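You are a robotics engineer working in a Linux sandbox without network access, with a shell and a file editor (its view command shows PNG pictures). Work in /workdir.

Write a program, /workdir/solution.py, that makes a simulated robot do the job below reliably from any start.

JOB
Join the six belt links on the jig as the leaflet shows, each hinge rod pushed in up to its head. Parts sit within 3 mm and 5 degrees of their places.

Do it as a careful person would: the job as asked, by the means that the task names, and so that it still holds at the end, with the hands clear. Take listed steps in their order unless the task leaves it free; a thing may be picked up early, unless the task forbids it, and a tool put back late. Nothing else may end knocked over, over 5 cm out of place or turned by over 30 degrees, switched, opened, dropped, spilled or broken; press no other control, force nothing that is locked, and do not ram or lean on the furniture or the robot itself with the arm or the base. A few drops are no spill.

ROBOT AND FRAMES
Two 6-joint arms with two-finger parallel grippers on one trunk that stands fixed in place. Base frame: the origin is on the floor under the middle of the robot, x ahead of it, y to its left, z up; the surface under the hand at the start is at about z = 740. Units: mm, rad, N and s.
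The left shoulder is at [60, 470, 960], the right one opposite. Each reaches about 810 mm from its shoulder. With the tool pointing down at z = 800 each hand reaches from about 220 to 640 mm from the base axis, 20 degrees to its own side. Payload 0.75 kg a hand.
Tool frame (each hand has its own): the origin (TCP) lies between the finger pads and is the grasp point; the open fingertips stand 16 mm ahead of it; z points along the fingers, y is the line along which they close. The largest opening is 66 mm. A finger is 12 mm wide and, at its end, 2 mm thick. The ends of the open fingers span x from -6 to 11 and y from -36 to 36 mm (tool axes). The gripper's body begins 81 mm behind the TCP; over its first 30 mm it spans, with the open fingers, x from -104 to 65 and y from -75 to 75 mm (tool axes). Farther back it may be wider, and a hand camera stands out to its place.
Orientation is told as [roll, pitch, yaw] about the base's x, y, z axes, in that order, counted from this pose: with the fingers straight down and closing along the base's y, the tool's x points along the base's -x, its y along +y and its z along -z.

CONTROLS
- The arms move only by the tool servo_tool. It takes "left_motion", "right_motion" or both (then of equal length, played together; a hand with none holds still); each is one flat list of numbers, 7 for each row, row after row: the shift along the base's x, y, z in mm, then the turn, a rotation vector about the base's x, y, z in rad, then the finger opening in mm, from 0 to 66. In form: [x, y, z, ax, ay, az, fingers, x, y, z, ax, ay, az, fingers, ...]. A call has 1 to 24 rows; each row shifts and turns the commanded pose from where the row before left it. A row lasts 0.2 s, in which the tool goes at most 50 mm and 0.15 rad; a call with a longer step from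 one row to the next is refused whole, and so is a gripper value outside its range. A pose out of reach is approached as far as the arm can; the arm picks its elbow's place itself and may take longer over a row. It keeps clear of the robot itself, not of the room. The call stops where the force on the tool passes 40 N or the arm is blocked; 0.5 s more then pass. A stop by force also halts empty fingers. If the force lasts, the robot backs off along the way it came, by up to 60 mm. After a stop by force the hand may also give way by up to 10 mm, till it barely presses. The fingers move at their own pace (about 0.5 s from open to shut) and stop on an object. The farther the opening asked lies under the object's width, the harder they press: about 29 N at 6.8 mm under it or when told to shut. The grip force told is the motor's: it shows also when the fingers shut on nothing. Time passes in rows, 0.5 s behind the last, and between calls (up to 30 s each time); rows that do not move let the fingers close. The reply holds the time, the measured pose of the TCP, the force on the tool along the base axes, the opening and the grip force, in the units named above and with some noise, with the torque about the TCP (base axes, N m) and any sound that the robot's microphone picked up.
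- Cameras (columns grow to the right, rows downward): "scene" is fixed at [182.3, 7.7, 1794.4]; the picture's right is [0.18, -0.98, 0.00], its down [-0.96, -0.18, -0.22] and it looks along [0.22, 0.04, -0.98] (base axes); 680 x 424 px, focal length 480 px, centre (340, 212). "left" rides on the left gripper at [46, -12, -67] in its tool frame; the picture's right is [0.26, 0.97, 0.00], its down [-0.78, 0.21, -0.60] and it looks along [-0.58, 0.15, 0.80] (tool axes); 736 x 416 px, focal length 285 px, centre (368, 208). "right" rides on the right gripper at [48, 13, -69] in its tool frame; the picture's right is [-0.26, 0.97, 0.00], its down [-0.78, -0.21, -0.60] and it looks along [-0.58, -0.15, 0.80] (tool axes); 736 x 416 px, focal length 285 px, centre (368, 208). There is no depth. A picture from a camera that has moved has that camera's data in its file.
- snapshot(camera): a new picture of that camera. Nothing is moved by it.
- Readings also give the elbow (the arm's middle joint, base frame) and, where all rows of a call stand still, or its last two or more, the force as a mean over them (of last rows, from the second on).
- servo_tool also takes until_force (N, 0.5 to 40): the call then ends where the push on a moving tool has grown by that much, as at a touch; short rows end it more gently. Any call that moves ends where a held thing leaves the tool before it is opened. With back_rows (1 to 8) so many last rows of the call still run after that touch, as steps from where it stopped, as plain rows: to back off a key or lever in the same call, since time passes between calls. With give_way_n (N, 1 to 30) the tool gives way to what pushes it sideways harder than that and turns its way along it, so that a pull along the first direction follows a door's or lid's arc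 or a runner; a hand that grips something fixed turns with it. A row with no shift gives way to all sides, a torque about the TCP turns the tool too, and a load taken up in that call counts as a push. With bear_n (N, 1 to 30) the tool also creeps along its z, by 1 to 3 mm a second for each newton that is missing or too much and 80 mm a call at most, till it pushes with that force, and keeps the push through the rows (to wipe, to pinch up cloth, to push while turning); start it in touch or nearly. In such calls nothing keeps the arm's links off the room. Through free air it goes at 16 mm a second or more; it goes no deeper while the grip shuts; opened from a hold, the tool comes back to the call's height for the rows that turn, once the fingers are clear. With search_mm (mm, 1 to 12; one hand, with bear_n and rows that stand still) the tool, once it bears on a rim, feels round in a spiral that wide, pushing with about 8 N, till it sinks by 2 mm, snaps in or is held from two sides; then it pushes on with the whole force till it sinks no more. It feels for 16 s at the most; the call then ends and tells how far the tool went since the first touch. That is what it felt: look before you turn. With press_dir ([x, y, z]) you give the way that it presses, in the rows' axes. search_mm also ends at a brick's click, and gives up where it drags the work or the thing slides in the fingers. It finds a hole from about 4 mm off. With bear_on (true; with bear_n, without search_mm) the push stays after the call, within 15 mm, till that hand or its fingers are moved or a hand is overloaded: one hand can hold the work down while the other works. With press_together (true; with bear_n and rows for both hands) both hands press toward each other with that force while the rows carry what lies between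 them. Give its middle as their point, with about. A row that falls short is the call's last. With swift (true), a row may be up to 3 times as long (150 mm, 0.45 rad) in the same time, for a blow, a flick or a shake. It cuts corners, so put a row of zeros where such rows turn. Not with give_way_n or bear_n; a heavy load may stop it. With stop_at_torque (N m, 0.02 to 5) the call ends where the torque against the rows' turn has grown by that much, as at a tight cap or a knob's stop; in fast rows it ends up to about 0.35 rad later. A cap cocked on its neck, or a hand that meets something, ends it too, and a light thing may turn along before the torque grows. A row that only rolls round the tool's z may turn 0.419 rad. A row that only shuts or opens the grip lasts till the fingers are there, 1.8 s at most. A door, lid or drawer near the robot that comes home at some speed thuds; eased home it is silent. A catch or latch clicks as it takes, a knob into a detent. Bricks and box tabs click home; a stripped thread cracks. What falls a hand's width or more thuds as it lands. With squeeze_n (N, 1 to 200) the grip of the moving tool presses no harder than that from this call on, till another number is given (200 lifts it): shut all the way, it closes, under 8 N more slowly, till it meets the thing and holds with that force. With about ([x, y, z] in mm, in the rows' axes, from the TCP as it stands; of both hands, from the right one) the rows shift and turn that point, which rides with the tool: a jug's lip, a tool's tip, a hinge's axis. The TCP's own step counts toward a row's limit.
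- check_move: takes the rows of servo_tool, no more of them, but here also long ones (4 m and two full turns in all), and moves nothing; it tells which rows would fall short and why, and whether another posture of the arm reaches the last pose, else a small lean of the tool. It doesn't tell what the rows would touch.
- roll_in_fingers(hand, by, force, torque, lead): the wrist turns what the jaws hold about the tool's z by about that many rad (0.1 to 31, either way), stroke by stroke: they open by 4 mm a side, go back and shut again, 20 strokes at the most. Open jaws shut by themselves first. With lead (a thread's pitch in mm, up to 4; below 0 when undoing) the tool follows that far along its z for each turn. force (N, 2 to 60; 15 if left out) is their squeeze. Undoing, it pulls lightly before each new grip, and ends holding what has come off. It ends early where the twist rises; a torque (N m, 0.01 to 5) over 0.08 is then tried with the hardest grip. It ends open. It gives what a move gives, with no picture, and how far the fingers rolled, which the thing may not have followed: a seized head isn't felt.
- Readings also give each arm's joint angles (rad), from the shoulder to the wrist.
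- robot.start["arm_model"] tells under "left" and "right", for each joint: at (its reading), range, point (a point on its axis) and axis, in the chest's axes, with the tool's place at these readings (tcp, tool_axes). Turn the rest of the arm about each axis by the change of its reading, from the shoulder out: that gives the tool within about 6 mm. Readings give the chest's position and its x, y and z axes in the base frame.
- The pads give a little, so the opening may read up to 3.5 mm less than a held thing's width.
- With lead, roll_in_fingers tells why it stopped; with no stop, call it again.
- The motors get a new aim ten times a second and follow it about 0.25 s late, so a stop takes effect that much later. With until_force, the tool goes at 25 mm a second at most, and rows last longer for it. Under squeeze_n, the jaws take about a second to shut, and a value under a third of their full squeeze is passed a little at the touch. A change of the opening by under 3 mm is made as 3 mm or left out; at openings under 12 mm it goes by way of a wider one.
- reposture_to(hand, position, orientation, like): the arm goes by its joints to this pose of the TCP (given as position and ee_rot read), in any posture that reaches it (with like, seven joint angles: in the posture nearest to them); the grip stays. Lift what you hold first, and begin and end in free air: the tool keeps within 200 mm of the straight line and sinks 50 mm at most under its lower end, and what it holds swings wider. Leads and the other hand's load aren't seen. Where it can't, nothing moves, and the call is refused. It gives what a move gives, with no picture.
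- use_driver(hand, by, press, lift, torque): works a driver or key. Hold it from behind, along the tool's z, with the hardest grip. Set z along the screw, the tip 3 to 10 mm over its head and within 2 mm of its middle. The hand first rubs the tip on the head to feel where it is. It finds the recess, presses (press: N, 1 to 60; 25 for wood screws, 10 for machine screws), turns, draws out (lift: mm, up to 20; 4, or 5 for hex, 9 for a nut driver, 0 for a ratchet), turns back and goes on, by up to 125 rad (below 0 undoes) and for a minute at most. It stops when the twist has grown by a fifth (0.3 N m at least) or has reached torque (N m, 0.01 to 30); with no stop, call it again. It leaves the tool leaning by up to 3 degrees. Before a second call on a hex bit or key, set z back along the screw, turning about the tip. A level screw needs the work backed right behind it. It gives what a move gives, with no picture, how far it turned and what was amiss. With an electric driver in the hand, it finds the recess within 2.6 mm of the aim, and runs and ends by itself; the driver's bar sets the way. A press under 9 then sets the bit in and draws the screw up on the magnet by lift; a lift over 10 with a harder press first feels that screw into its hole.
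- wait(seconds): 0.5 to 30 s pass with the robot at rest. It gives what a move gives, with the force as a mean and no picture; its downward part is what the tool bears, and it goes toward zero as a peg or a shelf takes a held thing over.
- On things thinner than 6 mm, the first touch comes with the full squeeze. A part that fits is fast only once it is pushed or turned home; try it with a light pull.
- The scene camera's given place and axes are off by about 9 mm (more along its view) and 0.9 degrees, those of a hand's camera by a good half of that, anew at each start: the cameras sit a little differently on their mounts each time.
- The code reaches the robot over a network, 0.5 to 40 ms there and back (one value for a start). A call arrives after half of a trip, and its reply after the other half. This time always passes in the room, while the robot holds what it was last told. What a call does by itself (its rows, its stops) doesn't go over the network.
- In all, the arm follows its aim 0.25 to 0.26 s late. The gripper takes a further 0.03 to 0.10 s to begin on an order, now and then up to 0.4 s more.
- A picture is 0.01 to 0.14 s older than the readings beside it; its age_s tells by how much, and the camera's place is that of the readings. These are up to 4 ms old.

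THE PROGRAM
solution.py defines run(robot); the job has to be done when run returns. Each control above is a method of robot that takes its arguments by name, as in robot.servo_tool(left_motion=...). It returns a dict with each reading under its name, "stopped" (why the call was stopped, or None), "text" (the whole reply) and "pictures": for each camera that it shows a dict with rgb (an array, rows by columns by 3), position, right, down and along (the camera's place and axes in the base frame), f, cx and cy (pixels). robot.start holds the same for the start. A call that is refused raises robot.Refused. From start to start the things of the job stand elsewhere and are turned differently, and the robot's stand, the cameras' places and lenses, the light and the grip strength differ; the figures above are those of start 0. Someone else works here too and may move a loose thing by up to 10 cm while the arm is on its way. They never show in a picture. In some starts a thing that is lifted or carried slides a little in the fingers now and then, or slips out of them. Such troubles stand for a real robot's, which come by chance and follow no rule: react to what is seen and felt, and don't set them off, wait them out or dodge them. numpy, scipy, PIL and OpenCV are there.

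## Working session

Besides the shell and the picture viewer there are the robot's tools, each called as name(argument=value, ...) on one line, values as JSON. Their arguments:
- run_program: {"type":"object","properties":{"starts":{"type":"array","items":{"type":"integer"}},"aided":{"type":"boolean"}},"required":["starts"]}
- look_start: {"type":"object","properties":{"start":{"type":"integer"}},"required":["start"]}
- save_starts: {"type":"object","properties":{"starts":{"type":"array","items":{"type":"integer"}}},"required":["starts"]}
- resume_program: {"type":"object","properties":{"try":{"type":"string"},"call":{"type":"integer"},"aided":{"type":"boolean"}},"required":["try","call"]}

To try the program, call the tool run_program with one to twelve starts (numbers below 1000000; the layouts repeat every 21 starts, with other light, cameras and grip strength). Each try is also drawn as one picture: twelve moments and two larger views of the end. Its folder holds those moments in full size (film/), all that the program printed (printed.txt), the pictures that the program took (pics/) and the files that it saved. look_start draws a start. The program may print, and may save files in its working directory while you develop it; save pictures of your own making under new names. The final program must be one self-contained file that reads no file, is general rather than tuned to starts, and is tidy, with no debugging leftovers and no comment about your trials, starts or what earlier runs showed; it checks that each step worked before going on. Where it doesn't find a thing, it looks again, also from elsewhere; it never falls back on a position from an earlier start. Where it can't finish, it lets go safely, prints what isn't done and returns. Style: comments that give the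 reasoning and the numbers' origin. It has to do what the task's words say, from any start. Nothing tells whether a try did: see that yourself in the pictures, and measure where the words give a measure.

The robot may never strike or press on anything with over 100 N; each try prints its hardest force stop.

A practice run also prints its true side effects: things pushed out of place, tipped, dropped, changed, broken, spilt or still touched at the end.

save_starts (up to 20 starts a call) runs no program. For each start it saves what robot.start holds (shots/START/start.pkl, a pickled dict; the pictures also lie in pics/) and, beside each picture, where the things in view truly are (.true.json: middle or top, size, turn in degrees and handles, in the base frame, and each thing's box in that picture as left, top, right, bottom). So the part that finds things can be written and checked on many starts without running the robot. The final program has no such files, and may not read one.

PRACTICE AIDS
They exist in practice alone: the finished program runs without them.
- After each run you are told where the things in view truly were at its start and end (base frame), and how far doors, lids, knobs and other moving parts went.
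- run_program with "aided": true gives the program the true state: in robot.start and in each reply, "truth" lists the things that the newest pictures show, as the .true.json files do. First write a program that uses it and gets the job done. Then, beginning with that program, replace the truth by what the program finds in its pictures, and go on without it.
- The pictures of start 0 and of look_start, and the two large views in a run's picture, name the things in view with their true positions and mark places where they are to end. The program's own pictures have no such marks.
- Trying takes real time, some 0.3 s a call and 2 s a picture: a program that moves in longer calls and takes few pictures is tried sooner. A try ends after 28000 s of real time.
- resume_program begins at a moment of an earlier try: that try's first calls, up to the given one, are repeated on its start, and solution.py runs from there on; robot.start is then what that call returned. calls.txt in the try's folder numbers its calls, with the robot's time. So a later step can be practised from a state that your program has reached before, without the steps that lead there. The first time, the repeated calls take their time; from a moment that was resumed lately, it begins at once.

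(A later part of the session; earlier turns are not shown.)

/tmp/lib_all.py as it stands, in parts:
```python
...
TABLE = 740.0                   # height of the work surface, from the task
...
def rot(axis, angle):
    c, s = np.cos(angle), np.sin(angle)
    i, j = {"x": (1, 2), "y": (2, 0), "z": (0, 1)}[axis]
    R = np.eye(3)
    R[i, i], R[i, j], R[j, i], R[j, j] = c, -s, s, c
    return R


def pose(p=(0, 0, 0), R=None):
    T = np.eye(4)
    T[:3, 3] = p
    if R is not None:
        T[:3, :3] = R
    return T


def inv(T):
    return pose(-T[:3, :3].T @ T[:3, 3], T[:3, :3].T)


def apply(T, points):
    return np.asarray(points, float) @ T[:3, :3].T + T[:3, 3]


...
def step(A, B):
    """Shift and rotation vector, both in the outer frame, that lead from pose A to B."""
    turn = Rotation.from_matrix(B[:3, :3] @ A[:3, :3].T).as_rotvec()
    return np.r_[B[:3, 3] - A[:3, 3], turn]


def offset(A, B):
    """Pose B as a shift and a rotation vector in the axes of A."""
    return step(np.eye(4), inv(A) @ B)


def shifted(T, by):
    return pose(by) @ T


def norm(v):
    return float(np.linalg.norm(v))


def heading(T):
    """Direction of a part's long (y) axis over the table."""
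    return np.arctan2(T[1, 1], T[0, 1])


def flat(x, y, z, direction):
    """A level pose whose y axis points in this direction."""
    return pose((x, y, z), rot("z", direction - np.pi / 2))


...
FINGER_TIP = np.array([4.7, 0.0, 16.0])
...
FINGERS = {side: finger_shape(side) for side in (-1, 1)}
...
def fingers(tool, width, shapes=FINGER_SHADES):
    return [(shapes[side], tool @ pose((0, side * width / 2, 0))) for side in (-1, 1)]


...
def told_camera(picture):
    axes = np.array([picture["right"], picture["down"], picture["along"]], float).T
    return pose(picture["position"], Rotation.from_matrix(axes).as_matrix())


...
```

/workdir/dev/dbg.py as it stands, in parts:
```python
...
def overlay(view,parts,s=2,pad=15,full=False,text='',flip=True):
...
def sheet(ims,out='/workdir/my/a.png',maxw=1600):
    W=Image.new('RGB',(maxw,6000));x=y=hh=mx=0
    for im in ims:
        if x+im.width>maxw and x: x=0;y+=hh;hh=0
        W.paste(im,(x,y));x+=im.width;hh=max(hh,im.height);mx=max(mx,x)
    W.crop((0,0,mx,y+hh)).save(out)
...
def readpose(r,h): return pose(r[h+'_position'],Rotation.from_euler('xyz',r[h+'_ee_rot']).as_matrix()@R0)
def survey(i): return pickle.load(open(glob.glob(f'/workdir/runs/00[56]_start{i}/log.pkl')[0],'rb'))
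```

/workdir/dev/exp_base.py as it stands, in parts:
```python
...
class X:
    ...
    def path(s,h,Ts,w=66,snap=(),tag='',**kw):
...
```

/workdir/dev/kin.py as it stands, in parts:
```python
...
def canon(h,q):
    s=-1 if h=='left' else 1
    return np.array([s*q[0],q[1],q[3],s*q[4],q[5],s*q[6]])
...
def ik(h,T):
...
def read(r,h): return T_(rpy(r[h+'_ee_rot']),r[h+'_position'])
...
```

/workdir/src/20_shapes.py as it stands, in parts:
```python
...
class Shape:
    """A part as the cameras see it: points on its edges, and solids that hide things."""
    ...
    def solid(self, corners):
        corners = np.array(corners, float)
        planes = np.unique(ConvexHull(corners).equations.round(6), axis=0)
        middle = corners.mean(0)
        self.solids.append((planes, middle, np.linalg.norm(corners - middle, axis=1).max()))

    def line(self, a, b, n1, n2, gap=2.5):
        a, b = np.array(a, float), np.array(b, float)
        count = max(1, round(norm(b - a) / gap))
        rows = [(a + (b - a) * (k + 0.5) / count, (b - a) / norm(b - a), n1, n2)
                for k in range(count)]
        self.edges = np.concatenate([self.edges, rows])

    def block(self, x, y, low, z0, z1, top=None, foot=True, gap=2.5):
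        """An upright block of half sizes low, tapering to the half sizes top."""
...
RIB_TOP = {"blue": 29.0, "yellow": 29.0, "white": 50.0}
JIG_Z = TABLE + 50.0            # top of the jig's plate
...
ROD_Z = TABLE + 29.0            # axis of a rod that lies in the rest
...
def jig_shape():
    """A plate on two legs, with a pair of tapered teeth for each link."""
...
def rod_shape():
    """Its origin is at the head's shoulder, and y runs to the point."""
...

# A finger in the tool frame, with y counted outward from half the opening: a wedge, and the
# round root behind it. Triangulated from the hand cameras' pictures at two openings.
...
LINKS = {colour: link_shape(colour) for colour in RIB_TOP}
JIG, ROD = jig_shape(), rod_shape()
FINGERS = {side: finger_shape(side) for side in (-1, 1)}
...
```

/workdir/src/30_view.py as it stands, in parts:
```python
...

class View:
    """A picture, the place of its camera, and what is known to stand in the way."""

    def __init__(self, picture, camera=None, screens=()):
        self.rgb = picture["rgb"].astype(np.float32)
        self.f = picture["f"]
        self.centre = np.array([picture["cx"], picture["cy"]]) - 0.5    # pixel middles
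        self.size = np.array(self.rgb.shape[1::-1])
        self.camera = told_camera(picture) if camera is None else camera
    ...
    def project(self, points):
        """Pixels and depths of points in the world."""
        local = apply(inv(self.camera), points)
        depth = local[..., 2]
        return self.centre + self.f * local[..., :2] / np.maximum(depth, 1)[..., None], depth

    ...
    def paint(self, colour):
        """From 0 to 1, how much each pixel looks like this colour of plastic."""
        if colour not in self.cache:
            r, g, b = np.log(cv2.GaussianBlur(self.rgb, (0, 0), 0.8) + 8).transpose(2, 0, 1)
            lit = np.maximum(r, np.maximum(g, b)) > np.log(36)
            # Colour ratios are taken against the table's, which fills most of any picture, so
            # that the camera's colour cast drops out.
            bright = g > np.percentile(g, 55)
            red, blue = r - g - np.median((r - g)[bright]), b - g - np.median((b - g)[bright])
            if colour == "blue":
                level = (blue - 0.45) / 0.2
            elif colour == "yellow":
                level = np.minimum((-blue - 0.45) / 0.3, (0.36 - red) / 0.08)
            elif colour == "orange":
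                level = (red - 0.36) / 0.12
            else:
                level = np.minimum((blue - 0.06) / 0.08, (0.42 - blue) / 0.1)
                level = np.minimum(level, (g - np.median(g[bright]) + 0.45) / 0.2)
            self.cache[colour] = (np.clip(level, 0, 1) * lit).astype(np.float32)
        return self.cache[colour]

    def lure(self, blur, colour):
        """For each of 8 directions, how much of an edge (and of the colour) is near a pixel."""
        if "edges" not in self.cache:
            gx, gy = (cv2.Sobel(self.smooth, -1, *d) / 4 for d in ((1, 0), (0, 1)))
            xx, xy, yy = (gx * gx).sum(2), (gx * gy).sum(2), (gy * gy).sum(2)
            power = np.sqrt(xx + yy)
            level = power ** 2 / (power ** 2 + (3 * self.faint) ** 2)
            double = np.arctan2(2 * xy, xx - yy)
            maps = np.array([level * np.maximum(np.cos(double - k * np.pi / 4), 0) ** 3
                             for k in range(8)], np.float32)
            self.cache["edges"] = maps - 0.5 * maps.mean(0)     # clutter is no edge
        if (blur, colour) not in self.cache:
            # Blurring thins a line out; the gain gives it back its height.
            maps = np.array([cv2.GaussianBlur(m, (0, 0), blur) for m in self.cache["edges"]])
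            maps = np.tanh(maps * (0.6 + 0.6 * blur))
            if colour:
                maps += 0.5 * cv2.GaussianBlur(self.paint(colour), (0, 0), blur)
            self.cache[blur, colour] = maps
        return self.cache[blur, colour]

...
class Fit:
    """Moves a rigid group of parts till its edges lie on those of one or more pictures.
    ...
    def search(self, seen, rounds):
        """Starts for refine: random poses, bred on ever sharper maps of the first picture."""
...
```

```bash
cd /workdir; python - <<'E'
s=open('src/30_view.py').read()
a=s.index('            if colour == "blue":'); b=s.index('            self.cache[colour] = (np')
s=s[:a]+'''            # Measured (red, blue): blue links (-0.1, 0.7), yellow (0.1, -0.6), rods (0.4, -0.3),
            # wood (0.15, -0.25), and white plastic, steel and paper (-0.05, 0.1).
            light = (g - np.median(g[bright]) + 0.45) / 0.2
            level = np.minimum.reduce({
                "blue": [(blue - 0.35) / 0.2],
                "yellow": [(-blue - 0.33) / 0.15, (0.28 - red) / 0.08],
                "orange": [(red - 0.24) / 0.12],
                "wood": [(red - 0.04) / 0.05, (blue + 0.5) / 0.1],
                "white": [(blue - 0.03) / 0.04, (0.33 - blue) / 0.1, light],
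                "table": [(0.07 - np.hypot(red, blue)) / 0.02, light]}[colour])
'''+s[b:]
s=s.replace('''    def lure(self, blur''','''    def from_above(self, image, z):
        """An image of this view laid out on the grid PLAN at the height z."""
        uv = self.project(np.dstack([PLAN, np.full(PLAN.shape[:2], z)]))[0].astype(np.float32)
        return cv2.remap(image, uv[..., 0], uv[..., 1], cv2.INTER_LINEAR)

    def lure(self, blur''')
s=s.replace('''class View:''','''# A grid over all of the table that the arms can reach.
CELL = 2.0
PLAN = np.dstack(np.meshgrid(np.arange(100, 950, CELL), np.arange(-800, 800, CELL), indexing="ij"))


class View:''')
open('src/30_view.py','w').write(s)
s=open('src/20_shapes.py').read()
s=s.replace('''# A finger in the tool''','''def leaflet_shape():
    """An A3 sheet that leans back on a prop; the origin is the middle of its lower edge."""
    s = Shape()
    corners = [(-210, 0, 1), (210, 0, 1), (210, 140, 263), (-210, 140, 263)]
    for k in range(4):
        s.line(corners[k - 1], corners[k], (0, -1, 0.5), (0, -1, 0.5), 8)
    s.solid(corners + [(-210, 193, 0), (210, 193, 0)])
    return s


def rest_shape():
    s = Shape()
    s.block(0, 0, (100, 40), 0, 31)
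    return s


# A finger in the tool''')
s=s.replace('JIG, ROD = jig_shape(), rod_shape()','JIG, ROD, LEAFLET, REST = jig_shape(), rod_shape(), leaflet_shape(), rest_shape()')
open('src/20_shapes.py','w').write(s)
E
cat > src/40_scene.py <<'E'
# ---------------------------------------------------------------- the table from above

# Outlines as rectangles (x, y, half sizes), for a first rough search.
LINK_PRINT = [(0, 0, 17, 42)] + [(s * 24, s * y, 8, 6) for s in (-1, 1) for y in (-35, -7, 21)]
ROD_PRINT = [(0, -9, 5.5, 9), (0, 40, 2.75, 40)]


def matches(plan, rectangles, directions, count, apart, border=8, unknown=None):
    """Best places (score, x, y, direction) of an outline in a map: filled, and empty around."""
    half = int((max(np.hypot(abs(x) + a, abs(y) + b) for x, y, a, b in rectangles) + border) / CELL)
    cells = np.dstack(np.mgrid[-half:half + 1, -half:half + 1]) * CELL
    if unknown is not None:
        plan = np.where(unknown, 0.3, plan).astype(np.float32)
    scores = []
    for direction in directions:
        local = cells @ rot("z", direction - np.pi / 2)[:2, :2]
        outside = np.min([(np.abs(local - r[:2]) - r[2:]).max(2) for r in rectangles], axis=0)
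        core = np.clip(0.5 - outside / CELL, 0, 1)
        rim = (outside > CELL / 2) & (outside < border)
        scores.append(cv2.filter2D(plan, -1, core / core.sum() - rim / rim.sum()))
    best, which, found = np.max(scores, axis=0), np.argmax(scores, axis=0), []
    for _ in range(count):
        at = np.unravel_index(best.argmax(), best.shape)
        found.append((best[at], *PLAN[at], directions[which[at]]))
        best[np.linalg.norm(PLAN - PLAN[at], axis=2) < apart] = -1
    return found


def settle(view, shape, T, sigma=(4, 4, 1e-3, 1e-6, 1e-6, 0.08), search=0):
    """A level part's pose, made exact on the picture's edges, and the fit."""
    fit = Fit([view], [(shape, T)], T, sigma, search)
    return fit.move @ T, fit


def covered(view, parts):
    """The picture's pixels that these parts fill, a little widened."""
    mask = np.zeros(view.rgb.shape[:2], np.uint8)
    for shape, T in parts:
        uv = view.project(apply(T, shape.edges[:, 0]))[0]
        cv2.fillConvexPoly(mask, cv2.convexHull(uv.round().astype(np.int32)), 1)
    return cv2.dilate(mask, np.ones((3, 3)))


def find_jig(view):
    plan = view.from_above(view.paint("white"), JIG_Z)
    rough = matches(plan, [(0, 0, 164, 39)[:2] + (164, 39)], np.radians(np.arange(-30, 31, 3)), 3, 100)
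    fits = [settle(view, JIG, flat(x, y, JIG_Z, a), (6, 6, 1e-3, 1e-6, 1e-6, 0.03), 1)
            for score, x, y, a in rough if score > 0.3]
    fits = [(fit.score, T) for T, fit in fits if fit.score > 0.25]
    return max(fits, key=lambda f: f[0])[1] if fits else None


def find_leaflet(view, jig):
    """Its lower edge is where a long band of paper begins, seen from the robot."""
    paper = np.maximum(view.paint("white"), view.paint("blue")) * (1 - covered(view, [(JIG, jig)]))
    plan = view.from_above(paper.astype(np.float32), TABLE)
    plan[PLAN[..., 0] < jig[0, 3]] = 0
    best = (0.4, None)
    cells = np.dstack(np.mgrid[-130:131, -130:131]) * CELL
    for direction in np.radians(np.arange(-30, 31, 3)):
        x, y = np.moveaxis(cells @ rot("z", direction - np.pi / 2)[:2, :2], 2, 0)
        core = (np.abs(x) < 210) & (y > 0) & (y < 24)
        front = (np.abs(x) < 210) & (y < 0) & (y > -24)
        ends = (np.abs(x) > 216) & (np.abs(x) < 250) & (y > 0) & (y < 24)
        score = cv2.filter2D(plan, -1, core / core.sum() - front / front.sum()
                             - 0.3 * ends / ends.sum())
        if score.max() > best[0]:
            at = np.unravel_index(score.argmax(), score.shape)
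            best = (score[at], flat(*PLAN[at], TABLE, direction))
    return best[1]


def find_rest(view):
    plan = view.from_above(view.paint("wood"), TABLE + 15)
    score, x, y, a = matches(plan, [(0, 0, 100, 40)], np.radians(np.arange(0, 180, 6)), 1, 0, 20)[0]
    return flat(x, y, TABLE, a) if score > 0.35 else None


def find_links(view, colour, unknown):
    """Links of one colour that stand on the table, the likeliest first."""
    z = TABLE + 11
    rough = matches(view.from_above(view.paint(colour), z), LINK_PRINT,
                    np.radians(np.arange(0, 180, 7.5)), 5, 55, unknown=view.from_above(unknown, z))
    found = []
    for score, x, y, a in rough:
        if score > 0.25:
            T, fit = settle(view, LINKS[colour], flat(x, y, TABLE, a))
            found.append((score, fit.score, T))
    return found


def find_rods(view, z, unknown):
    rough = matches(view.from_above(view.paint("orange"), z), ROD_PRINT,
                    np.radians(np.arange(0, 360, 4)), 8, 25, unknown=view.from_above(unknown, z))
    found = []
    for score, x, y, a in rough:
        if score > 0.2:
            T, fit = settle(view, ROD, flat(x, y, z, a), (2, 4, 1e-3, 1e-6, 1e-6, 0.04))
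            found.append((score, fit.score, T))
    return found
E
cat > dev/t.py <<'E'
import sys; sys.path.insert(0,'dev')
from dbg import *
ims=[]
for i in range(0,20):
    t0=time.time()
    r=survey(i)[2]; v=View(r['pictures']['scene'])
    jig=find_jig(v); lf=find_leaflet(v,jig); rest=find_rest(v)
    v.screens=[(JIG,jig)]
    parts=[(JIG,jig)]+([(LEAFLET,lf)] if lf is not None else [])
    unk=covered(v,parts)
    out=f'{i} jig {jig[:2,3].round()} {np.degrees(heading(jig)):.0f} lf {lf is not None and (lf[:2,3].round(),round(np.degrees(heading(lf))))} rest {rest is not None} '
    for c in RIB_TOP:
        tr=[t for t in r['truth'] if t['name'].startswith(c)]
        for s,fs,T in find_links(v,c,unk):
            t=min(tr,key=lambda t:norm(T[:2,3]-t['centre'][:2])); d=norm(T[:2,3]-t['centre'][:2]); da=(np.degrees(heading(T))-90-t['yaw']+90)%180-90
            out+=f' {c[0]}{s:.2f}/{fs:.2f}'+(f'({da:.0f})' if d<40 else 'XX'); parts.append((LINKS[c],T))
    tr=[t for t in r['truth'] if t['name'].startswith('hinge')]
    for s,fs,T in find_rods(v,ROD_Z,unk):
        p=apply(T,(0,32.5,0)); t=min(tr,key=lambda t:norm(p[:2]-t['centre'][:2])); d=norm(p[:2]-t['centre'][:2]); da=(np.degrees(heading(T))-90-t['yaw']+180)%360-180
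        out+=f' r{s:.2f}/{fs:.2f}'+(f'({da:.0f})' if d<40 else 'XX'); parts.append((ROD,T))
    print(out,f'{time.time()-t0:.1f}s')
    if rest is not None: parts.append((REST,rest))
    v.screens=[]
    if i in (1,2,5,9,12,16): ims.append(overlay(v,parts,1.3,flip=False))
sheet(ims,maxw=1900)
E
python dev/t.py
```

```text
0 jig [496.  49.] -0 lf (array([688., 142.]), -3) rest True  b0.88/0.71(-1) b0.87/0.84(-0) b0.86/0.78(-1) y0.89/0.73(-1) w0.76/0.62(-0) w0.66/0.70(-1) w0.55/0.30XX w0.55/0.36XX w0.55/0.36XX r0.81/0.73(1) r0.80/0.73(-3) r0.80/0.71(1) r0.79/0.73(-1) r0.79/0.72(-0) r0.76/0.79(180) r0.75/0.84(179) r0.74/0.80(179) 5.0s
1 jig [448. -26.] -0 lf (array([644., 110.]), -3) rest True  b0.86/0.84(-0) b0.85/0.84(0) b0.64/0.84(0) y0.86/0.86(-1) w0.84/0.79(-1) w0.63/0.72(0) w0.47/0.27XX r0.78/0.78(-0) r0.77/0.73(0) r0.76/0.77(0) r0.76/0.80(-0) r0.76/0.80(0) r0.71/0.79(-179) r0.70/0.81(-180) r0.70/0.79(-179) 4.9s
2 jig [451.  -3.] -1 lf (array([648.,  58.]), -3) rest True  b0.89/0.80(-1) b0.84/0.84(-1) b0.82/0.79(-1) y0.93/0.76(-1) w0.87/0.72(-2) w0.81/0.73(-2) w0.32/0.34XX r0.84/0.82(-1) r0.84/0.79(-1) r0.83/0.77(-1) r0.82/0.76(-1) r0.82/0.76(-1) r0.75/0.69(180) r0.75/0.69(180) r0.74/0.73(-180) 4.7s
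3 jig [520. -40.] 1 lf (array([708.,  66.]), -6) rest True  b0.88/0.74(1) b0.85/0.81(1) b0.78/0.80(1) y0.84/0.75(0) w0.88/0.70(1) w0.85/0.63(1) w0.47/0.22XX w0.46/0.27XX w0.44/0.27XX r0.80/0.78(-1) r0.80/0.77(-1) r0.79/0.79(-1) r0.79/0.74(-1) r0.77/0.77(-1) r0.76/0.78(-179) r0.76/0.76(-180) r0.76/0.77(-180) 4.9s
4 jig [452.  29.] 0 lf (array([632.,  -2.]), 3) rest True  b0.88/0.75(0) b0.87/0.78(-0) b0.87/0.86(0) y0.86/0.78(0) w0.85/0.75XX w0.82/0.81(-0) w0.45/0.27XX w0.35/0.37XX w0.32/0.34XX r0.79/0.78(0) r0.79/0.78(1) r0.78/0.80(0) r0.78/0.78(0) r0.78/0.84XX r0.75/0.82XX r0.74/0.80(-179) r0.74/0.86(-179) 5.1s
5 jig [580.  80.] 0 lf (array([682.,  94.]), 9) rest True  b0.87/0.74(-0) b0.87/0.79(0) b0.86/0.78(0) y0.85/0.83(-0) w0.81/0.73(1) w0.79/0.71(0) w0.53/0.26XX w0.53/0.25XX w0.52/0.27XX r0.77/0.71(0) r0.77/0.72(-2) r0.76/0.71(-1) r0.76/0.74(-2) r0.76/0.75(-0) r0.75/0.78(179) r0.73/0.73(176) r0.72/0.69(176) 5.1s
6 jig [471.  86.] -0 lf (array([660., -42.]), 15) rest True  b0.89/0.78(-0) b0.88/0.78(-0) b0.88/0.74(-0) b0.26/0.48(-29) y0.88/0.77(-0) w0.84/0.75(-1) w0.53/0.36XX w0.45/0.87(-1) w0.42/0.21XX w0.41/0.37XX r0.81/0.68(0) r0.80/0.74(-1) r0.79/0.74(-2) r0.78/0.73(-1) r0.78/0.69(1) r0.75/0.81(180) r0.73/0.81(179) r0.73/0.82(180) 5.1s
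7 jig [543. -80.] -0 lf (array([762., -38.]), -3) rest True  b0.90/0.81(-0) b0.86/0.88(0) b0.85/0.81(-0) y0.89/0.78(-0) w0.86/0.83(1) w0.81/0.72(-0) w0.57/0.32XX w0.52/0.30XX w0.51/0.29XX r0.83/0.76(-0) r0.83/0.79(-1) r0.82/0.76(-1) r0.82/0.79(-1) r0.81/0.77(-0) r0.79/0.72(180) r0.79/0.71(-180) r0.79/0.71(180) 5.1s
8 jig [480.  -3.] -1 lf (array([572., -22.]), -12) rest True  b0.87/0.77(-1) b0.87/0.86(-1) b0.87/0.78(-1) y0.87/0.77(-0) w0.86/0.77(-1) w0.86/0.85(-1) w0.48/0.28XX w0.43/0.20XX w0.42/0.25XX r0.77/0.74(-3) r0.76/0.77(-3) r0.76/0.79(-3) r0.75/0.82(-3) r0.75/0.79(-3) r0.72/0.80(179) r0.72/0.70(175) r0.71/0.79(179) 5.0s
9 jig [455. 158.] -0 lf (array([666., 174.]), -9) rest True  b0.89/0.82(-0) b0.88/0.85(-0) b0.84/0.82(-0) y0.72/0.83(-0) w0.85/0.78(-1) w0.81/0.72(-1) w0.57/0.29XX w0.57/0.30XX w0.56/0.29XX r0.80/0.76(-1) r0.79/0.81(-1) r0.79/0.75(-1) r0.78/0.74(-1) r0.78/0.69(-180) r0.77/0.71(-179) r0.77/0.78(-1) r0.77/0.70(-179) 5.0s
10 jig [585.  46.] -1 lf (array([708., 118.]), 15) rest True  b0.89/0.79(-1) b0.86/0.78(-1) b0.84/0.76(-1) y0.88/0.79(-0) w0.80/0.71(-1) w0.79/0.74(-1) w0.54/0.29XX w0.44/0.19XX w0.34/0.28XX r0.76/0.76(-1) r0.76/0.76(0) r0.76/0.76(0) r0.75/0.78(-1) r0.75/0.75(0) r0.71/0.83(179) r0.70/0.78(179) r0.69/0.81(179) 4.9s
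11 jig [390.  49.] 0 lf (array([572., -48.]), -6) rest True  b0.90/0.80XX b0.88/0.74XX b0.73/0.76XX y0.86/0.74XX w0.87/0.76XX w0.84/0.67XX w0.35/0.34XX w0.29/0.24XX r0.82/0.74XX r0.81/0.70XX r0.80/0.82(2) r0.80/0.71XX r0.79/0.71XX r0.75/0.63XX r0.75/0.66(-179) r0.75/0.72XX 5.1s
12 jig [464.  83.] 0 lf (array([652.,  86.]), -6) rest True  b0.86/0.74(0) b0.85/0.81(1) b0.81/0.83(1) y0.79/0.75(0) w0.80/0.69(1) w0.77/0.73(-0) w0.48/0.18XX w0.44/0.19XX w0.43/0.33XX r0.77/0.78(-0) r0.76/0.75(-0) r0.76/0.76(-0) r0.75/0.78(0) r0.75/0.78(-1) r0.73/0.78(-179) r0.71/0.79(-179) r0.70/0.85(-180) 5.0s
13 jig [474. -51.] -0 lf (array([664.,  54.]), -6) rest True  b0.89/0.77(0) b0.87/0.84(0) b0.85/0.81(-0) y0.86/0.72(-0) w0.82/0.75(-0) w0.77/0.79(0) w0.34/0.37XX w0.33/0.22XX r0.77/0.72(0) r0.77/0.67(-1) r0.77/0.74(-1) r0.76/0.70(-0) r0.75/0.71(1) r0.72/0.82(-180) r0.71/0.80(180) r0.70/0.76(180) 4.9s
14 jig [473.  87.] 0 lf (array([640., 152.]), -3) rest True  b0.88/0.87(-0) b0.88/0.80(0) b0.87/0.87(0) y0.85/0.74(0) w0.89/0.83(1) w0.84/0.78(-0) w0.36/0.29XX w0.34/0.28XX w0.32/0.31XX r0.81/0.74(0) r0.80/0.78(-0) r0.80/0.78(-0) r0.80/0.74(1) r0.80/0.69(-1) r0.74/0.73(-180) r0.74/0.76(180) r0.73/0.72(-180) 4.7s
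15 jig [525.  30.] 0 lf (array([696.,  30.]), 0) rest True  b0.89/0.87(1) b0.89/0.79(0) b0.86/0.77(1) y0.90/0.75(0) w0.88/0.80(1) w0.84/0.81(1) w0.50/0.37XX w0.44/0.25XX w0.44/0.33XX r0.75/0.73(1) r0.75/0.79(-0) r0.74/0.60(2) r0.72/0.73(3) r0.71/0.74(1) r0.70/0.69(-178) r0.69/0.80(-178) r0.69/0.84(-178) 5.0s
16 jig [512. -48.] 1 lf (array([ 712., -126.]), 9) rest True  b0.85/0.66(0) b0.84/0.59(2) b0.83/0.76(-0) y0.83/0.68(1) w0.82/0.73(1) w0.66/0.59(2) w0.57/0.23XX w0.56/0.22XX w0.56/0.22XX r0.78/0.70(-0) r0.77/0.75(-0) r0.76/0.73(-0) r0.75/0.74(1) r0.74/0.68(0) r0.72/0.81(-180) r0.72/0.76(-180) r0.71/0.77(-180) 5.2s
17 jig [475. 113.] -0 lf (array([680.,   4.]), 0) rest True  b0.88/0.84(-0) b0.88/0.81(0) b0.87/0.81(0) y0.91/0.79(0) w0.80/0.75(-0) w0.78/0.81(0) w0.57/0.34XX w0.57/0.39XX w0.57/0.34XX r0.82/0.73(-1) r0.81/0.78(-2) r0.80/0.73(-1) r0.80/0.77(-2) r0.79/0.73(1) r0.76/0.81(180) r0.75/0.84(180) r0.75/0.86(180) 5.1s
18 jig [548.   3.] -0 lf (array([744.,  50.]), 3) rest True  b0.89/0.84(-1) b0.87/0.78(-0) b0.85/0.74(-1) y0.88/0.78(-0) w0.80/0.70(-1) w0.76/0.74(-0) w0.53/0.29XX w0.51/0.33XX w0.51/0.29XX r0.77/0.78(-0) r0.77/0.75(-1) r0.77/0.79(-0) r0.77/0.81(-0) r0.75/0.78(0) r0.71/0.81(-180) r0.71/0.81(-179) r0.71/0.82(-180) 5.2s
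19 jig [462.  16.] 1 lf (array([640., -48.]), 0) rest True  b0.84/0.76(1) b0.83/0.70(2) b0.82/0.80(1) y0.81/0.84(1) w0.87/0.83(1) w0.86/0.78(1) w0.55/0.32XX w0.54/0.34XX w0.54/0.32XX r0.67/0.76(1) r0.66/0.82(1) r0.66/0.76(-177) r0.66/0.80(1) r0.66/0.76(-177) r0.64/0.74(-177) r0.63/0.76(-1) r0.63/0.67(-177) 5.6s
```

View /workdir/my/a.png

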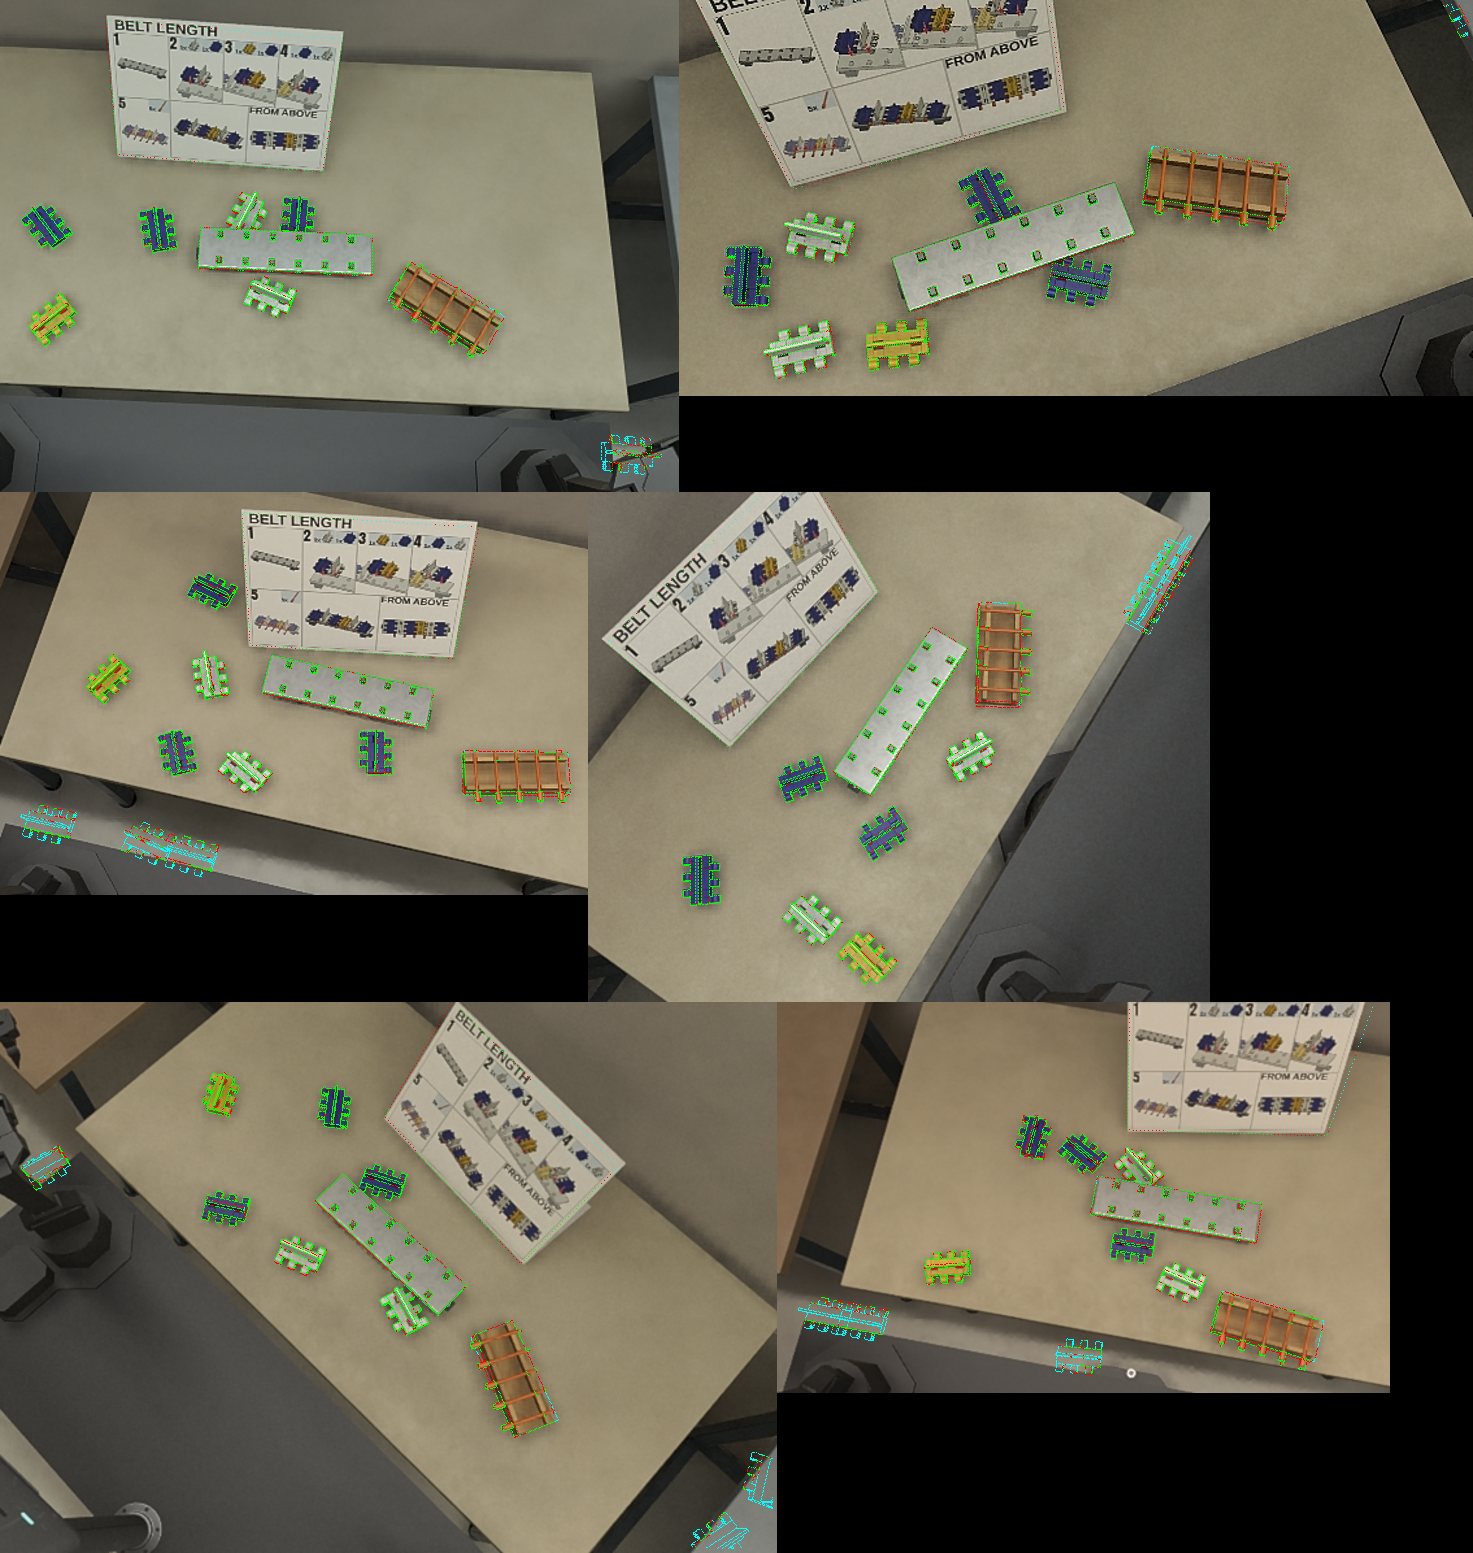

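```bash
cd /workdir; cat > dev/t.py <<'E'
import sys; sys.path.insert(0,'dev')
from dbg import *
import kin
L=pickle.load(open('runs/007_start0/log.pkl','rb'))
for j in range(6):
    rs=[r for r in L if r.get('tag')==f'h{j}']
    q=np.array([kin.canon('left',r['left_joint angles']) for r in rs]); c=np.array([kin.ik('left',r['cmd']['left']) for r in rs])
    qi=np.array([kin.ik('left',readpose(r,'left')) for r in rs])
    print(j,'lag',((c-q)[:,j]*1000).round().astype(int))
    print('  oth',((c-q)[[0,15,31]]*1000).round().astype(int).tolist(), 'ikdiff',((qi-q)*1000).mean(0).round(1))
print(L[5]['text'])
# true against read
r=L[2]; pic=r['pictures']['left']
v=View(pic,inv(readpose(r,'left'))@told_camera(pic)); piv=pose(FINGER_TIP,v.camera[:3,:3])
S=survey(0); pic=S[1]['pictures']['left']; v=View(pic,inv(readpose(S[1],'left'))@told_camera(pic))
f=Fit([v],fingers(np.eye(4),66,FINGERS),piv,(3,3,8,.007,.007,.007),search=2); mount=inv(f.move)@v.camera; print(f.score,offset(piv,f.move@piv))
jig=find_jig(View(S[2]['pictures']['scene']))
ims=[]
for r in L[2:]:
    if 'left' in r['pictures'] and r['tag'][0] in 'bh':
        rd=readpose(r,'left'); v=View(r['pictures']['left'],rd@mount,fingers(rd,66))
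        f=Fit([v],[(JIG,jig)],rd,(15,15,10,.04,.04,.04),search=3)
        true=inv(f.move)@rd
        print(r['tag'],f'{f.score:.2f}',f.count,step(rd,true)*(1,1,1,1e3,1e3,1e3),np.sqrt(np.diag(f.spread))*(1,1,1,1e3,1e3,1e3))
        if len(ims)<1: ims.append(overlay(v,[(JIG,f.move@jig)],2,full=True))
sheet(ims)
E
python dev/t.py
```

```text
0 lag [ 6  3  2  4  3  2  1  0 -4 -3 -2 -3 -3 -4 -5 -5 -6 -2 -4 -5 -7 -5 -5 -4  0  4  2  4  3  3  1  5]
  oth [[6, -1, 4, 12, -20, -14], [-5, -1, -1, 12, -13, -14], [5, -1, -1, 8, -15, -14]] ikdiff [-0.2 -1.5  2.3  1.6 -1.  -2. ]
1 lag [  2   6   9   9   6   7   6   7   3   0  -4  -8 -12 -15 -19 -22 -24 -23 -26 -23 -21 -24 -23 -26 -20 -16 -13  -9  -5  -1   2   6]
  oth [[5, 2, -1, 5, -15, -9], [2, -22, -1, 6, -15, -14], [2, 6, -3, 8, -13, -18]] ikdiff [ 0.8 -1.3  2.4  0.9 -0.6 -1.8]
2 lag [  1   1   4   3   4   2   3  -3  -6 -10  -2  -6  -7  -6  -3  -7  -6 -10  -7  -8 -11 -13  -8  -9  -5  -1   2   1   3   2  -1  -7]
  oth [[2, 6, 1, 8, -11, -16], [2, 1, -7, 8, -15, -14], [0, -1, -7, 3, -8, -7]] ikdiff [ 0.4 -1.7  2.2  1.4 -0.9 -2.1]
3 lag [ 8  8 13 16 19  9 14 13  7  3  0  9  4 -1  8  5  0 10 11  7  2 13  8  7 12 13 15 16 21 10 15 15]
  oth [[0, -1, -7, 8, -8, -7], [0, -1, -3, 5, -11, -13], [0, -1, -1, 15, -13, -14]] ikdiff [-0.4 -1.5  1.8  1.  -0.8 -1.7]
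4 lag [-15 -10 -10  -9  -4  -4  -7 -11 -16 -18 -21 -19 -24 -12 -17 -16 -21 -19 -23  -8 -13 -13 -13 -18 -13  -8 -10  -5  -7  -2  -4 -13]
  oth [[0, -2, -1, 8, -15, -13], [0, -2, -1, 12, -16, -18], [0, -2, -5, 8, -13, -16]] ikdiff [-0.1 -1.7  2.7  1.2 -0.8 -2.1]
5 lag [-19 -15  -8  -9 -12  -6  -9 -12 -20 -22 -16 -16 -24 -24 -28 -23 -14 -21 -25 -29 -12 -21 -24 -29 -20 -12  -9 -11  -4 -15 -10 -11]
  oth [[0, -2, -5, 12, -15, -19], [0, -2, -3, 15, -15, -23], [0, -2, -3, 6, -11, -11]] ikdiff [ 0.4 -1.2  2.3  1.4 -0.6 -2.2]
t: 6.3
left_position: [451.3, 104.8, 859.2]
left_ee_rot: [0.011, -0.49, -0.002]
left_wrist_force: [1.2, -1.8, 1.5]
left_wrist_torque: [0.14, 0.08, 0.1]
left_width: 66.0
left_grasp_force: 0.0
left_joint angles: [0.89, 0.564, 0.0, 1.517, -0.532, 0.82, 1.211]
left_elbow: [192.8, 306.2, 1181.9]
right_position: [329.4, -329.8, 1000.3]
right_ee_rot: [-0.011, 0.017, 0.002]
right_wrist_force: [4.1, 2.0, 1.0]
right_wrist_torque: [-0.02, 0.11, -0.02]
right_width: 66.0
right_grasp_force: 0.1
right_joint angles: [0.48, -0.147, 0.0, 1.937, 0.0, 1.37, 0.478]
right_elbow: [73.2, -462.8, 1264.8]
left joints allow a turn about the tool's z of: [4.189, -1.745]
chest position: [0.1, 0.0, 960.1]
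chest axes: [[1.0, 0.0, 0.0], [0.0, 1.0, 0.0], [0.0, 0.0, 1.0]]
0.7839724446544707 [ 2.56  5.18 16.44 -0.    0.   -0.  ]
base 0.89 560 [ 14.55 -14.52   7.   -13.42  -5.13 -37.53] [0.12 0.12 0.1  0.88 1.53 0.45]
h0 0.88 483 [ 14.59 -14.45   6.85 -13.64  -8.43 -39.67] [0.12 0.11 0.1  0.89 1.72 0.44]
h0 0.88 505 [ 14.62 -14.64   7.04 -13.08  -5.87 -38.4 ] [0.12 0.11 0.1  0.9  1.64 0.45]
h0 0.89 542 [ 14.7  -14.63   6.98 -12.72  -5.78 -37.04] [0.11 0.12 0.09 0.89 1.54 0.45]
h0 0.85 620 [ 14.53 -14.49   7.39 -13.97  -3.54 -37.06] [0.12 0.12 0.1  0.83 1.5  0.44]
h0 0.87 608 [ 14.63 -14.71   7.06 -13.82  -4.3  -37.36] [0.12 0.12 0.1  0.81 1.46 0.44]
h0 0.88 573 [ 14.51 -14.58   7.15 -13.66  -4.74 -39.48] [0.11 0.12 0.09 0.85 1.48 0.44]
h1 0.85 536 [ 14.39 -14.28   6.92 -13.02  -3.17 -37.71] [0.1  0.11 0.1  0.9  1.57 0.48]
h1 0.85 535 [ 14.48 -14.58   7.   -14.21  -4.55 -37.14] [0.1  0.11 0.1  0.9  1.57 0.48]
h1 0.87 541 [ 14.62 -14.47   7.08 -13.41  -4.86 -38.41] [0.1  0.11 0.1  0.88 1.52 0.47]
h1 0.89 553 [ 14.81 -14.53   7.21 -13.08  -5.11 -37.47] [0.12 0.12 0.1  0.89 1.55 0.45]
h1 0.88 543 [ 14.61 -14.54   7.05 -12.15  -5.04 -37.61] [0.12 0.12 0.1  0.91 1.59 0.47]
h1 0.89 555 [ 14.63 -14.57   6.99 -13.12  -5.82 -37.81] [0.12 0.12 0.1  0.89 1.53 0.44]
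h2 0.86 544 [ 14.63 -14.77   6.8  -12.48  -3.82 -36.84] [0.11 0.12 0.11 0.91 1.58 0.49]
h2 0.86 556 [ 14.88 -14.37   6.73 -13.01  -4.16 -38.37] [0.12 0.12 0.1  0.91 1.58 0.48]
h2 0.88 565 [ 14.54 -14.52   7.08 -12.93  -4.43 -38.65] [0.11 0.12 0.09 0.87 1.51 0.44]
h2 0.89 531 [ 14.59 -14.38   7.07 -12.39  -5.79 -37.47] [0.13 0.11 0.1  0.85 1.66 0.46]
h2 0.89 531 [ 14.53 -14.26   7.03 -12.91  -5.45 -37.83] [0.13 0.11 0.1  0.87 1.65 0.47]
h2 0.89 558 [ 14.64 -14.52   6.9  -12.39  -5.27 -36.91] [0.11 0.11 0.09 0.86 1.51 0.45]
h3 0.88 530 [ 14.59 -14.52   6.74 -12.91  -5.3  -37.92] [0.12 0.12 0.09 0.9  1.56 0.43]
h3 0.88 543 [ 14.59 -14.43   6.95 -13.15  -4.7  -39.69] [0.11 0.12 0.09 0.89 1.53 0.44]
h3 0.89 561 [ 14.75 -14.41   7.05 -13.11  -4.25 -38.74] [0.11 0.11 0.09 0.86 1.5  0.44]
h3 0.89 558 [ 14.86 -14.33   7.01 -13.61  -4.84 -37.23] [0.12 0.12 0.1  0.87 1.56 0.48]
h3 0.88 562 [ 14.67 -14.53   7.21 -14.17  -5.49 -37.55] [0.11 0.12 0.1  0.87 1.54 0.47]
h3 0.88 566 [ 14.56 -14.43   6.99 -12.62  -5.46 -37.87] [0.11 0.12 0.1  0.87 1.51 0.44]
h4 0.88 544 [ 14.89 -14.69   6.85 -12.89  -3.92 -37.91] [0.12 0.12 0.1  0.94 1.56 0.47]
h4 0.88 554 [ 14.7  -14.51   6.83 -13.07  -3.56 -38.53] [0.11 0.12 0.1  0.9  1.54 0.45]
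h4 0.89 563 [ 14.5  -14.66   6.9  -13.57  -5.59 -39.39] [0.11 0.11 0.09 0.85 1.5  0.44]
h4 0.89 562 [ 14.71 -14.38   7.01 -12.05  -4.93 -37.01] [0.11 0.11 0.09 0.84 1.51 0.44]
h4 0.89 571 [ 14.51 -14.49   6.97 -12.44  -5.66 -37.83] [0.11 0.11 0.09 0.83 1.46 0.44]
h4 0.88 560 [ 14.61 -14.44   7.01 -13.2   -4.6  -38.04] [0.11 0.12 0.09 0.87 1.51 0.44]
h5 0.87 581 [ 14.77 -14.6    7.07 -13.15  -4.04 -37.73] [0.11 0.11 0.09 0.84 1.45 0.43]
h5 0.88 572 [ 14.69 -14.63   7.09 -13.53  -4.72 -37.91] [0.11 0.12 0.09 0.87 1.46 0.44]
h5 0.88 567 [ 14.78 -14.54   7.06 -13.9   -3.89 -37.28] [0.11 0.11 0.1  0.85 1.48 0.45]
h5 0.89 535 [ 14.58 -14.56   6.93 -12.58  -4.5  -39.04] [0.12 0.12 0.1  0.9  1.62 0.48]
h5 0.88 542 [ 14.62 -14.58   7.11 -12.85  -4.57 -38.11] [0.12 0.12 0.1  0.91 1.59 0.48]
h5 0.89 555 [ 14.63 -14.3    7.03 -13.55  -5.06 -38.06] [0.11 0.11 0.09 0.88 1.5  0.44]
```

View /workdir/my/a.png

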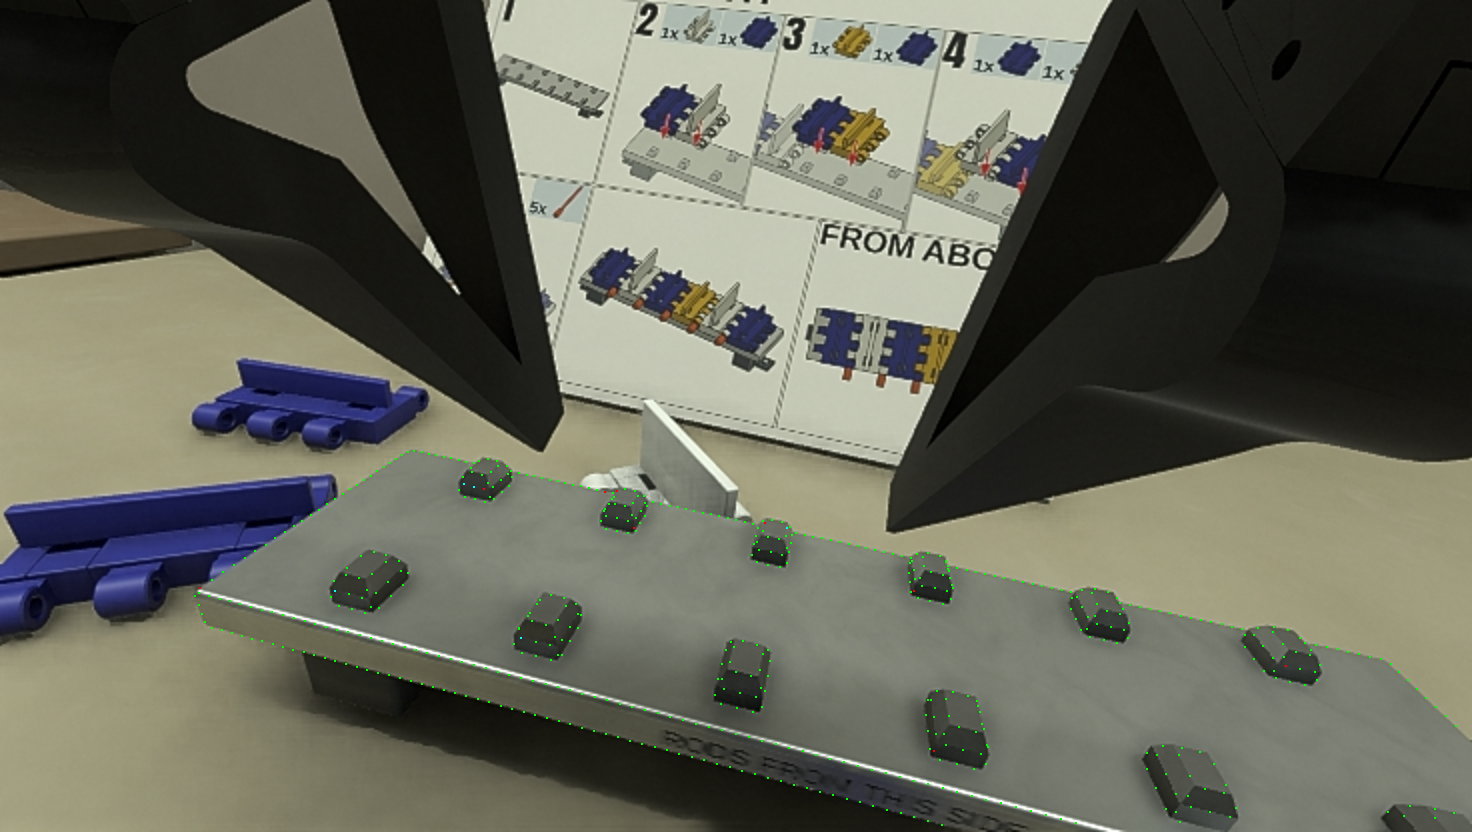

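```bash
cd /workdir; cat > src/50_arm.py <<'E'
# ---------------------------------------------------------------- arms

# Lengths and joint ranges as robot.start["arm_model"] gives them. The joints are counted as
# waist, shoulder, elbow, forearm roll, wrist bend, wrist roll.
UPPER, KINK, FOREARM, HAND = np.hypot(300, 60), np.arctan2(60, 300), 300.0, 199.7
LOWEST = np.array([-3.05, -1.81, 0.04, -3.05, 0.0, -3.05])
HIGHEST = np.array([3.05, 1.22, 3.10, 3.05, 2.19, 3.05])
DOWN = np.diag([-1.0, 1.0, -1.0])       # the tool's axes at roll, pitch and yaw 0


def leaning(direction, lean):
    """Tool axes that close across a direction, with the wrist leaning back from it."""
    return rot("z", direction) @ rot("y", -lean) @ DOWN


def forward(shoulder, q):
    upper = rot("z", q[0]) @ rot("y", q[1] + KINK)
    fore = rot("z", q[0]) @ rot("y", q[1] + q[2])
    R = fore @ rot("z", q[3]) @ rot("y", q[4]) @ rot("z", q[5])
    return pose(shoulder + UPPER * upper[:, 2] + FOREARM * fore[:, 2] + HAND * R[:, 2], R)


def inverse(shoulder, T):
    """Joint angles for a tool pose, elbow up; out of reach gives a straight arm."""
    w = T[:3, 3] - HAND * T[:3, 2] - shoulder
    bend = np.arccos(np.clip((w @ w - UPPER ** 2 - FOREARM ** 2) / (2 * UPPER * FOREARM), -1, 1))
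    waist = np.arctan2(w[1], w[0])
    tilt = (np.arctan2(np.hypot(w[0], w[1]), w[2])
            - np.arctan2(FOREARM * np.sin(bend), UPPER + FOREARM * np.cos(bend)))
    M = (rot("z", waist) @ rot("y", tilt + bend)).T @ T[:3, :3]
    return np.array([waist, tilt - KINK, bend + KINK, np.arctan2(M[1, 2], M[0, 2]),
                     np.arccos(np.clip(M[2, 2], -1, 1)), np.arctan2(M[2, 1], -M[2, 0])])
E
cat > dev/exp_base.py <<'E'

import pickle
class X:
    def __init__(s,robot):
        s.robot=robot; s.log=[robot.start]; s.r=robot.start
        s.sh={'left':np.array([60,470,960.]),'right':np.array([60,-470,960.])}
        s.cmd={h:s.read(h) for h in HANDS}; s.w={h:66 for h in HANDS}
    def read(s,h): return pose(s.r[h+'_position'],Rotation.from_euler('xyz',s.r[h+'_ee_rot']).as_matrix()@DOWN)
    def path(s,h,Ts,w=None,snap=(),tag='',**kw):
        rows=[]; w=s.w[h] if w is None else w; s.w[h]=w
        for T in Ts:
            e=step(s.cmd[h],T); n=int(max(norm(e[:3])/48,norm(e[3:])/0.145))+1
            rows+=[[*(e/n),w]]*n; s.cmd[h]=T
        while rows:
            r=s.robot.servo_tool(**{h+'_motion':[float(x) for x in np.ravel(rows[:24])]},**kw); rows=rows[24:]
            if r['stopped'] or 'reach' in r['text']: print(tag,r['stopped'],r['text'][:300])
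        if snap: r=s.robot.wait(seconds=0.5)
        for c in snap:
            q=s.robot.snapshot(camera=c); r['pictures'].update(q['pictures']); r['truth']=q.get('truth')
        r['cmd']=dict(s.cmd); r['tag']=tag; s.r=r; s.log.append(r)
        return r
    def ok(s,h,T):
        q=inverse(s.sh[h],T); return (q>LOWEST+.1).all() and (q<HIGHEST-.1).all() and q[2]>.5 and q[4]>.3 and abs(q[3])<2.2
    def jgo(s,h,T,**kw):
        a,b=inverse(s.sh[h],s.cmd[h]),inverse(s.sh[h],T); n=int(max(abs(b-a).max()/.12,norm(step(s.cmd[h],T)[:3])/40))+1
        return s.path(h,[forward(s.sh[h],a+(b-a)*k/n) for k in range(1,n+1)],**kw)
    def go(s,h,p,yaw,lean,**kw): return s.jgo(h,pose(p,leaning(yaw,lean)),**kw)
    def save(s): pickle.dump(s.log,open('log.pkl','wb'))
E
cat > dev/exp2.py <<'E'
def run(robot):
    x=X(robot); L='left'; R='right'; rng=np.random.default_rng(0)
    # the other gripper's body
    x.go(R,[380,-130,900],0,0); x.go(L,[380,130,930],-1.3,0.75,snap=[L],tag='o')
    x.go(R,[380,-130,900],1.57,0,snap=[L],tag='o')
    x.go(R,[380,-130,900],0.8,0,snap=[L],tag='o')
    x.go(R,[380,-130,900],-1.57,0,snap=[L],tag='o')
    x.go(R,[380,-130,880],0,0.6,snap=[L],w=11,tag='o')
    x.go(L,[400,130,1000],-1.4,0.75,snap=[L],tag='o')
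    x.go(R,[380,-130,900],0,0,snap=[L],w=66,tag='o')
    x.go(L,[380,400,1000],0,0)
    for name,P,go in (('rod',pose([420,-60,880],leaning(0,.55)),np.array([1.,0,0])),('link',pose([500,-60,880],leaning(0,.55)),np.array([0,0,-1.]))):
        sh=x.sh[R]; x.jgo(R,P)
        for mode in ('c1','c3','c6','j1','j3','d'):
            for k in range(10):
                T=shifted(P,rng.normal(size=3)*1.5); q=inverse(sh,T); sg=np.sign(inverse(sh,shifted(T,go))-q)
                if mode[0]=='c':
                    n=int(mode[1]); rows=[shifted(T,-go*25)]*2+[shifted(T,-go*25*(1-j/n)) for j in range(1,n+1)]
                elif mode[0]=='j':
                    n=int(mode[1]); o=-sg*np.array([.015,.04,.025,.03,.03,.03]); rows=[forward(sh,q+o)]*2+[forward(sh,q+o*(1-j/n)) for j in range(1,n+1)]
                else:
                    o=-sg*np.array([.01,.025,.015,.025,.025,.025]); rows=[forward(sh,q+o*f) for f in (1,1,-.8,-.8,.6,.6,-.4,-.4,.2,.2,0)]
                x.path(R,rows,tag=f'{name} {mode} a')
                x.path(R,[x.cmd[R]]*3,tag=f'{name} {mode} w')
                x.path(R,[shifted(T,go*8)],tag=f'{name} {mode} b')
    x.save()
E
cat src/*.py dev/exp_base.py dev/exp2.py > solution.py
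```

```text
(no output)
```

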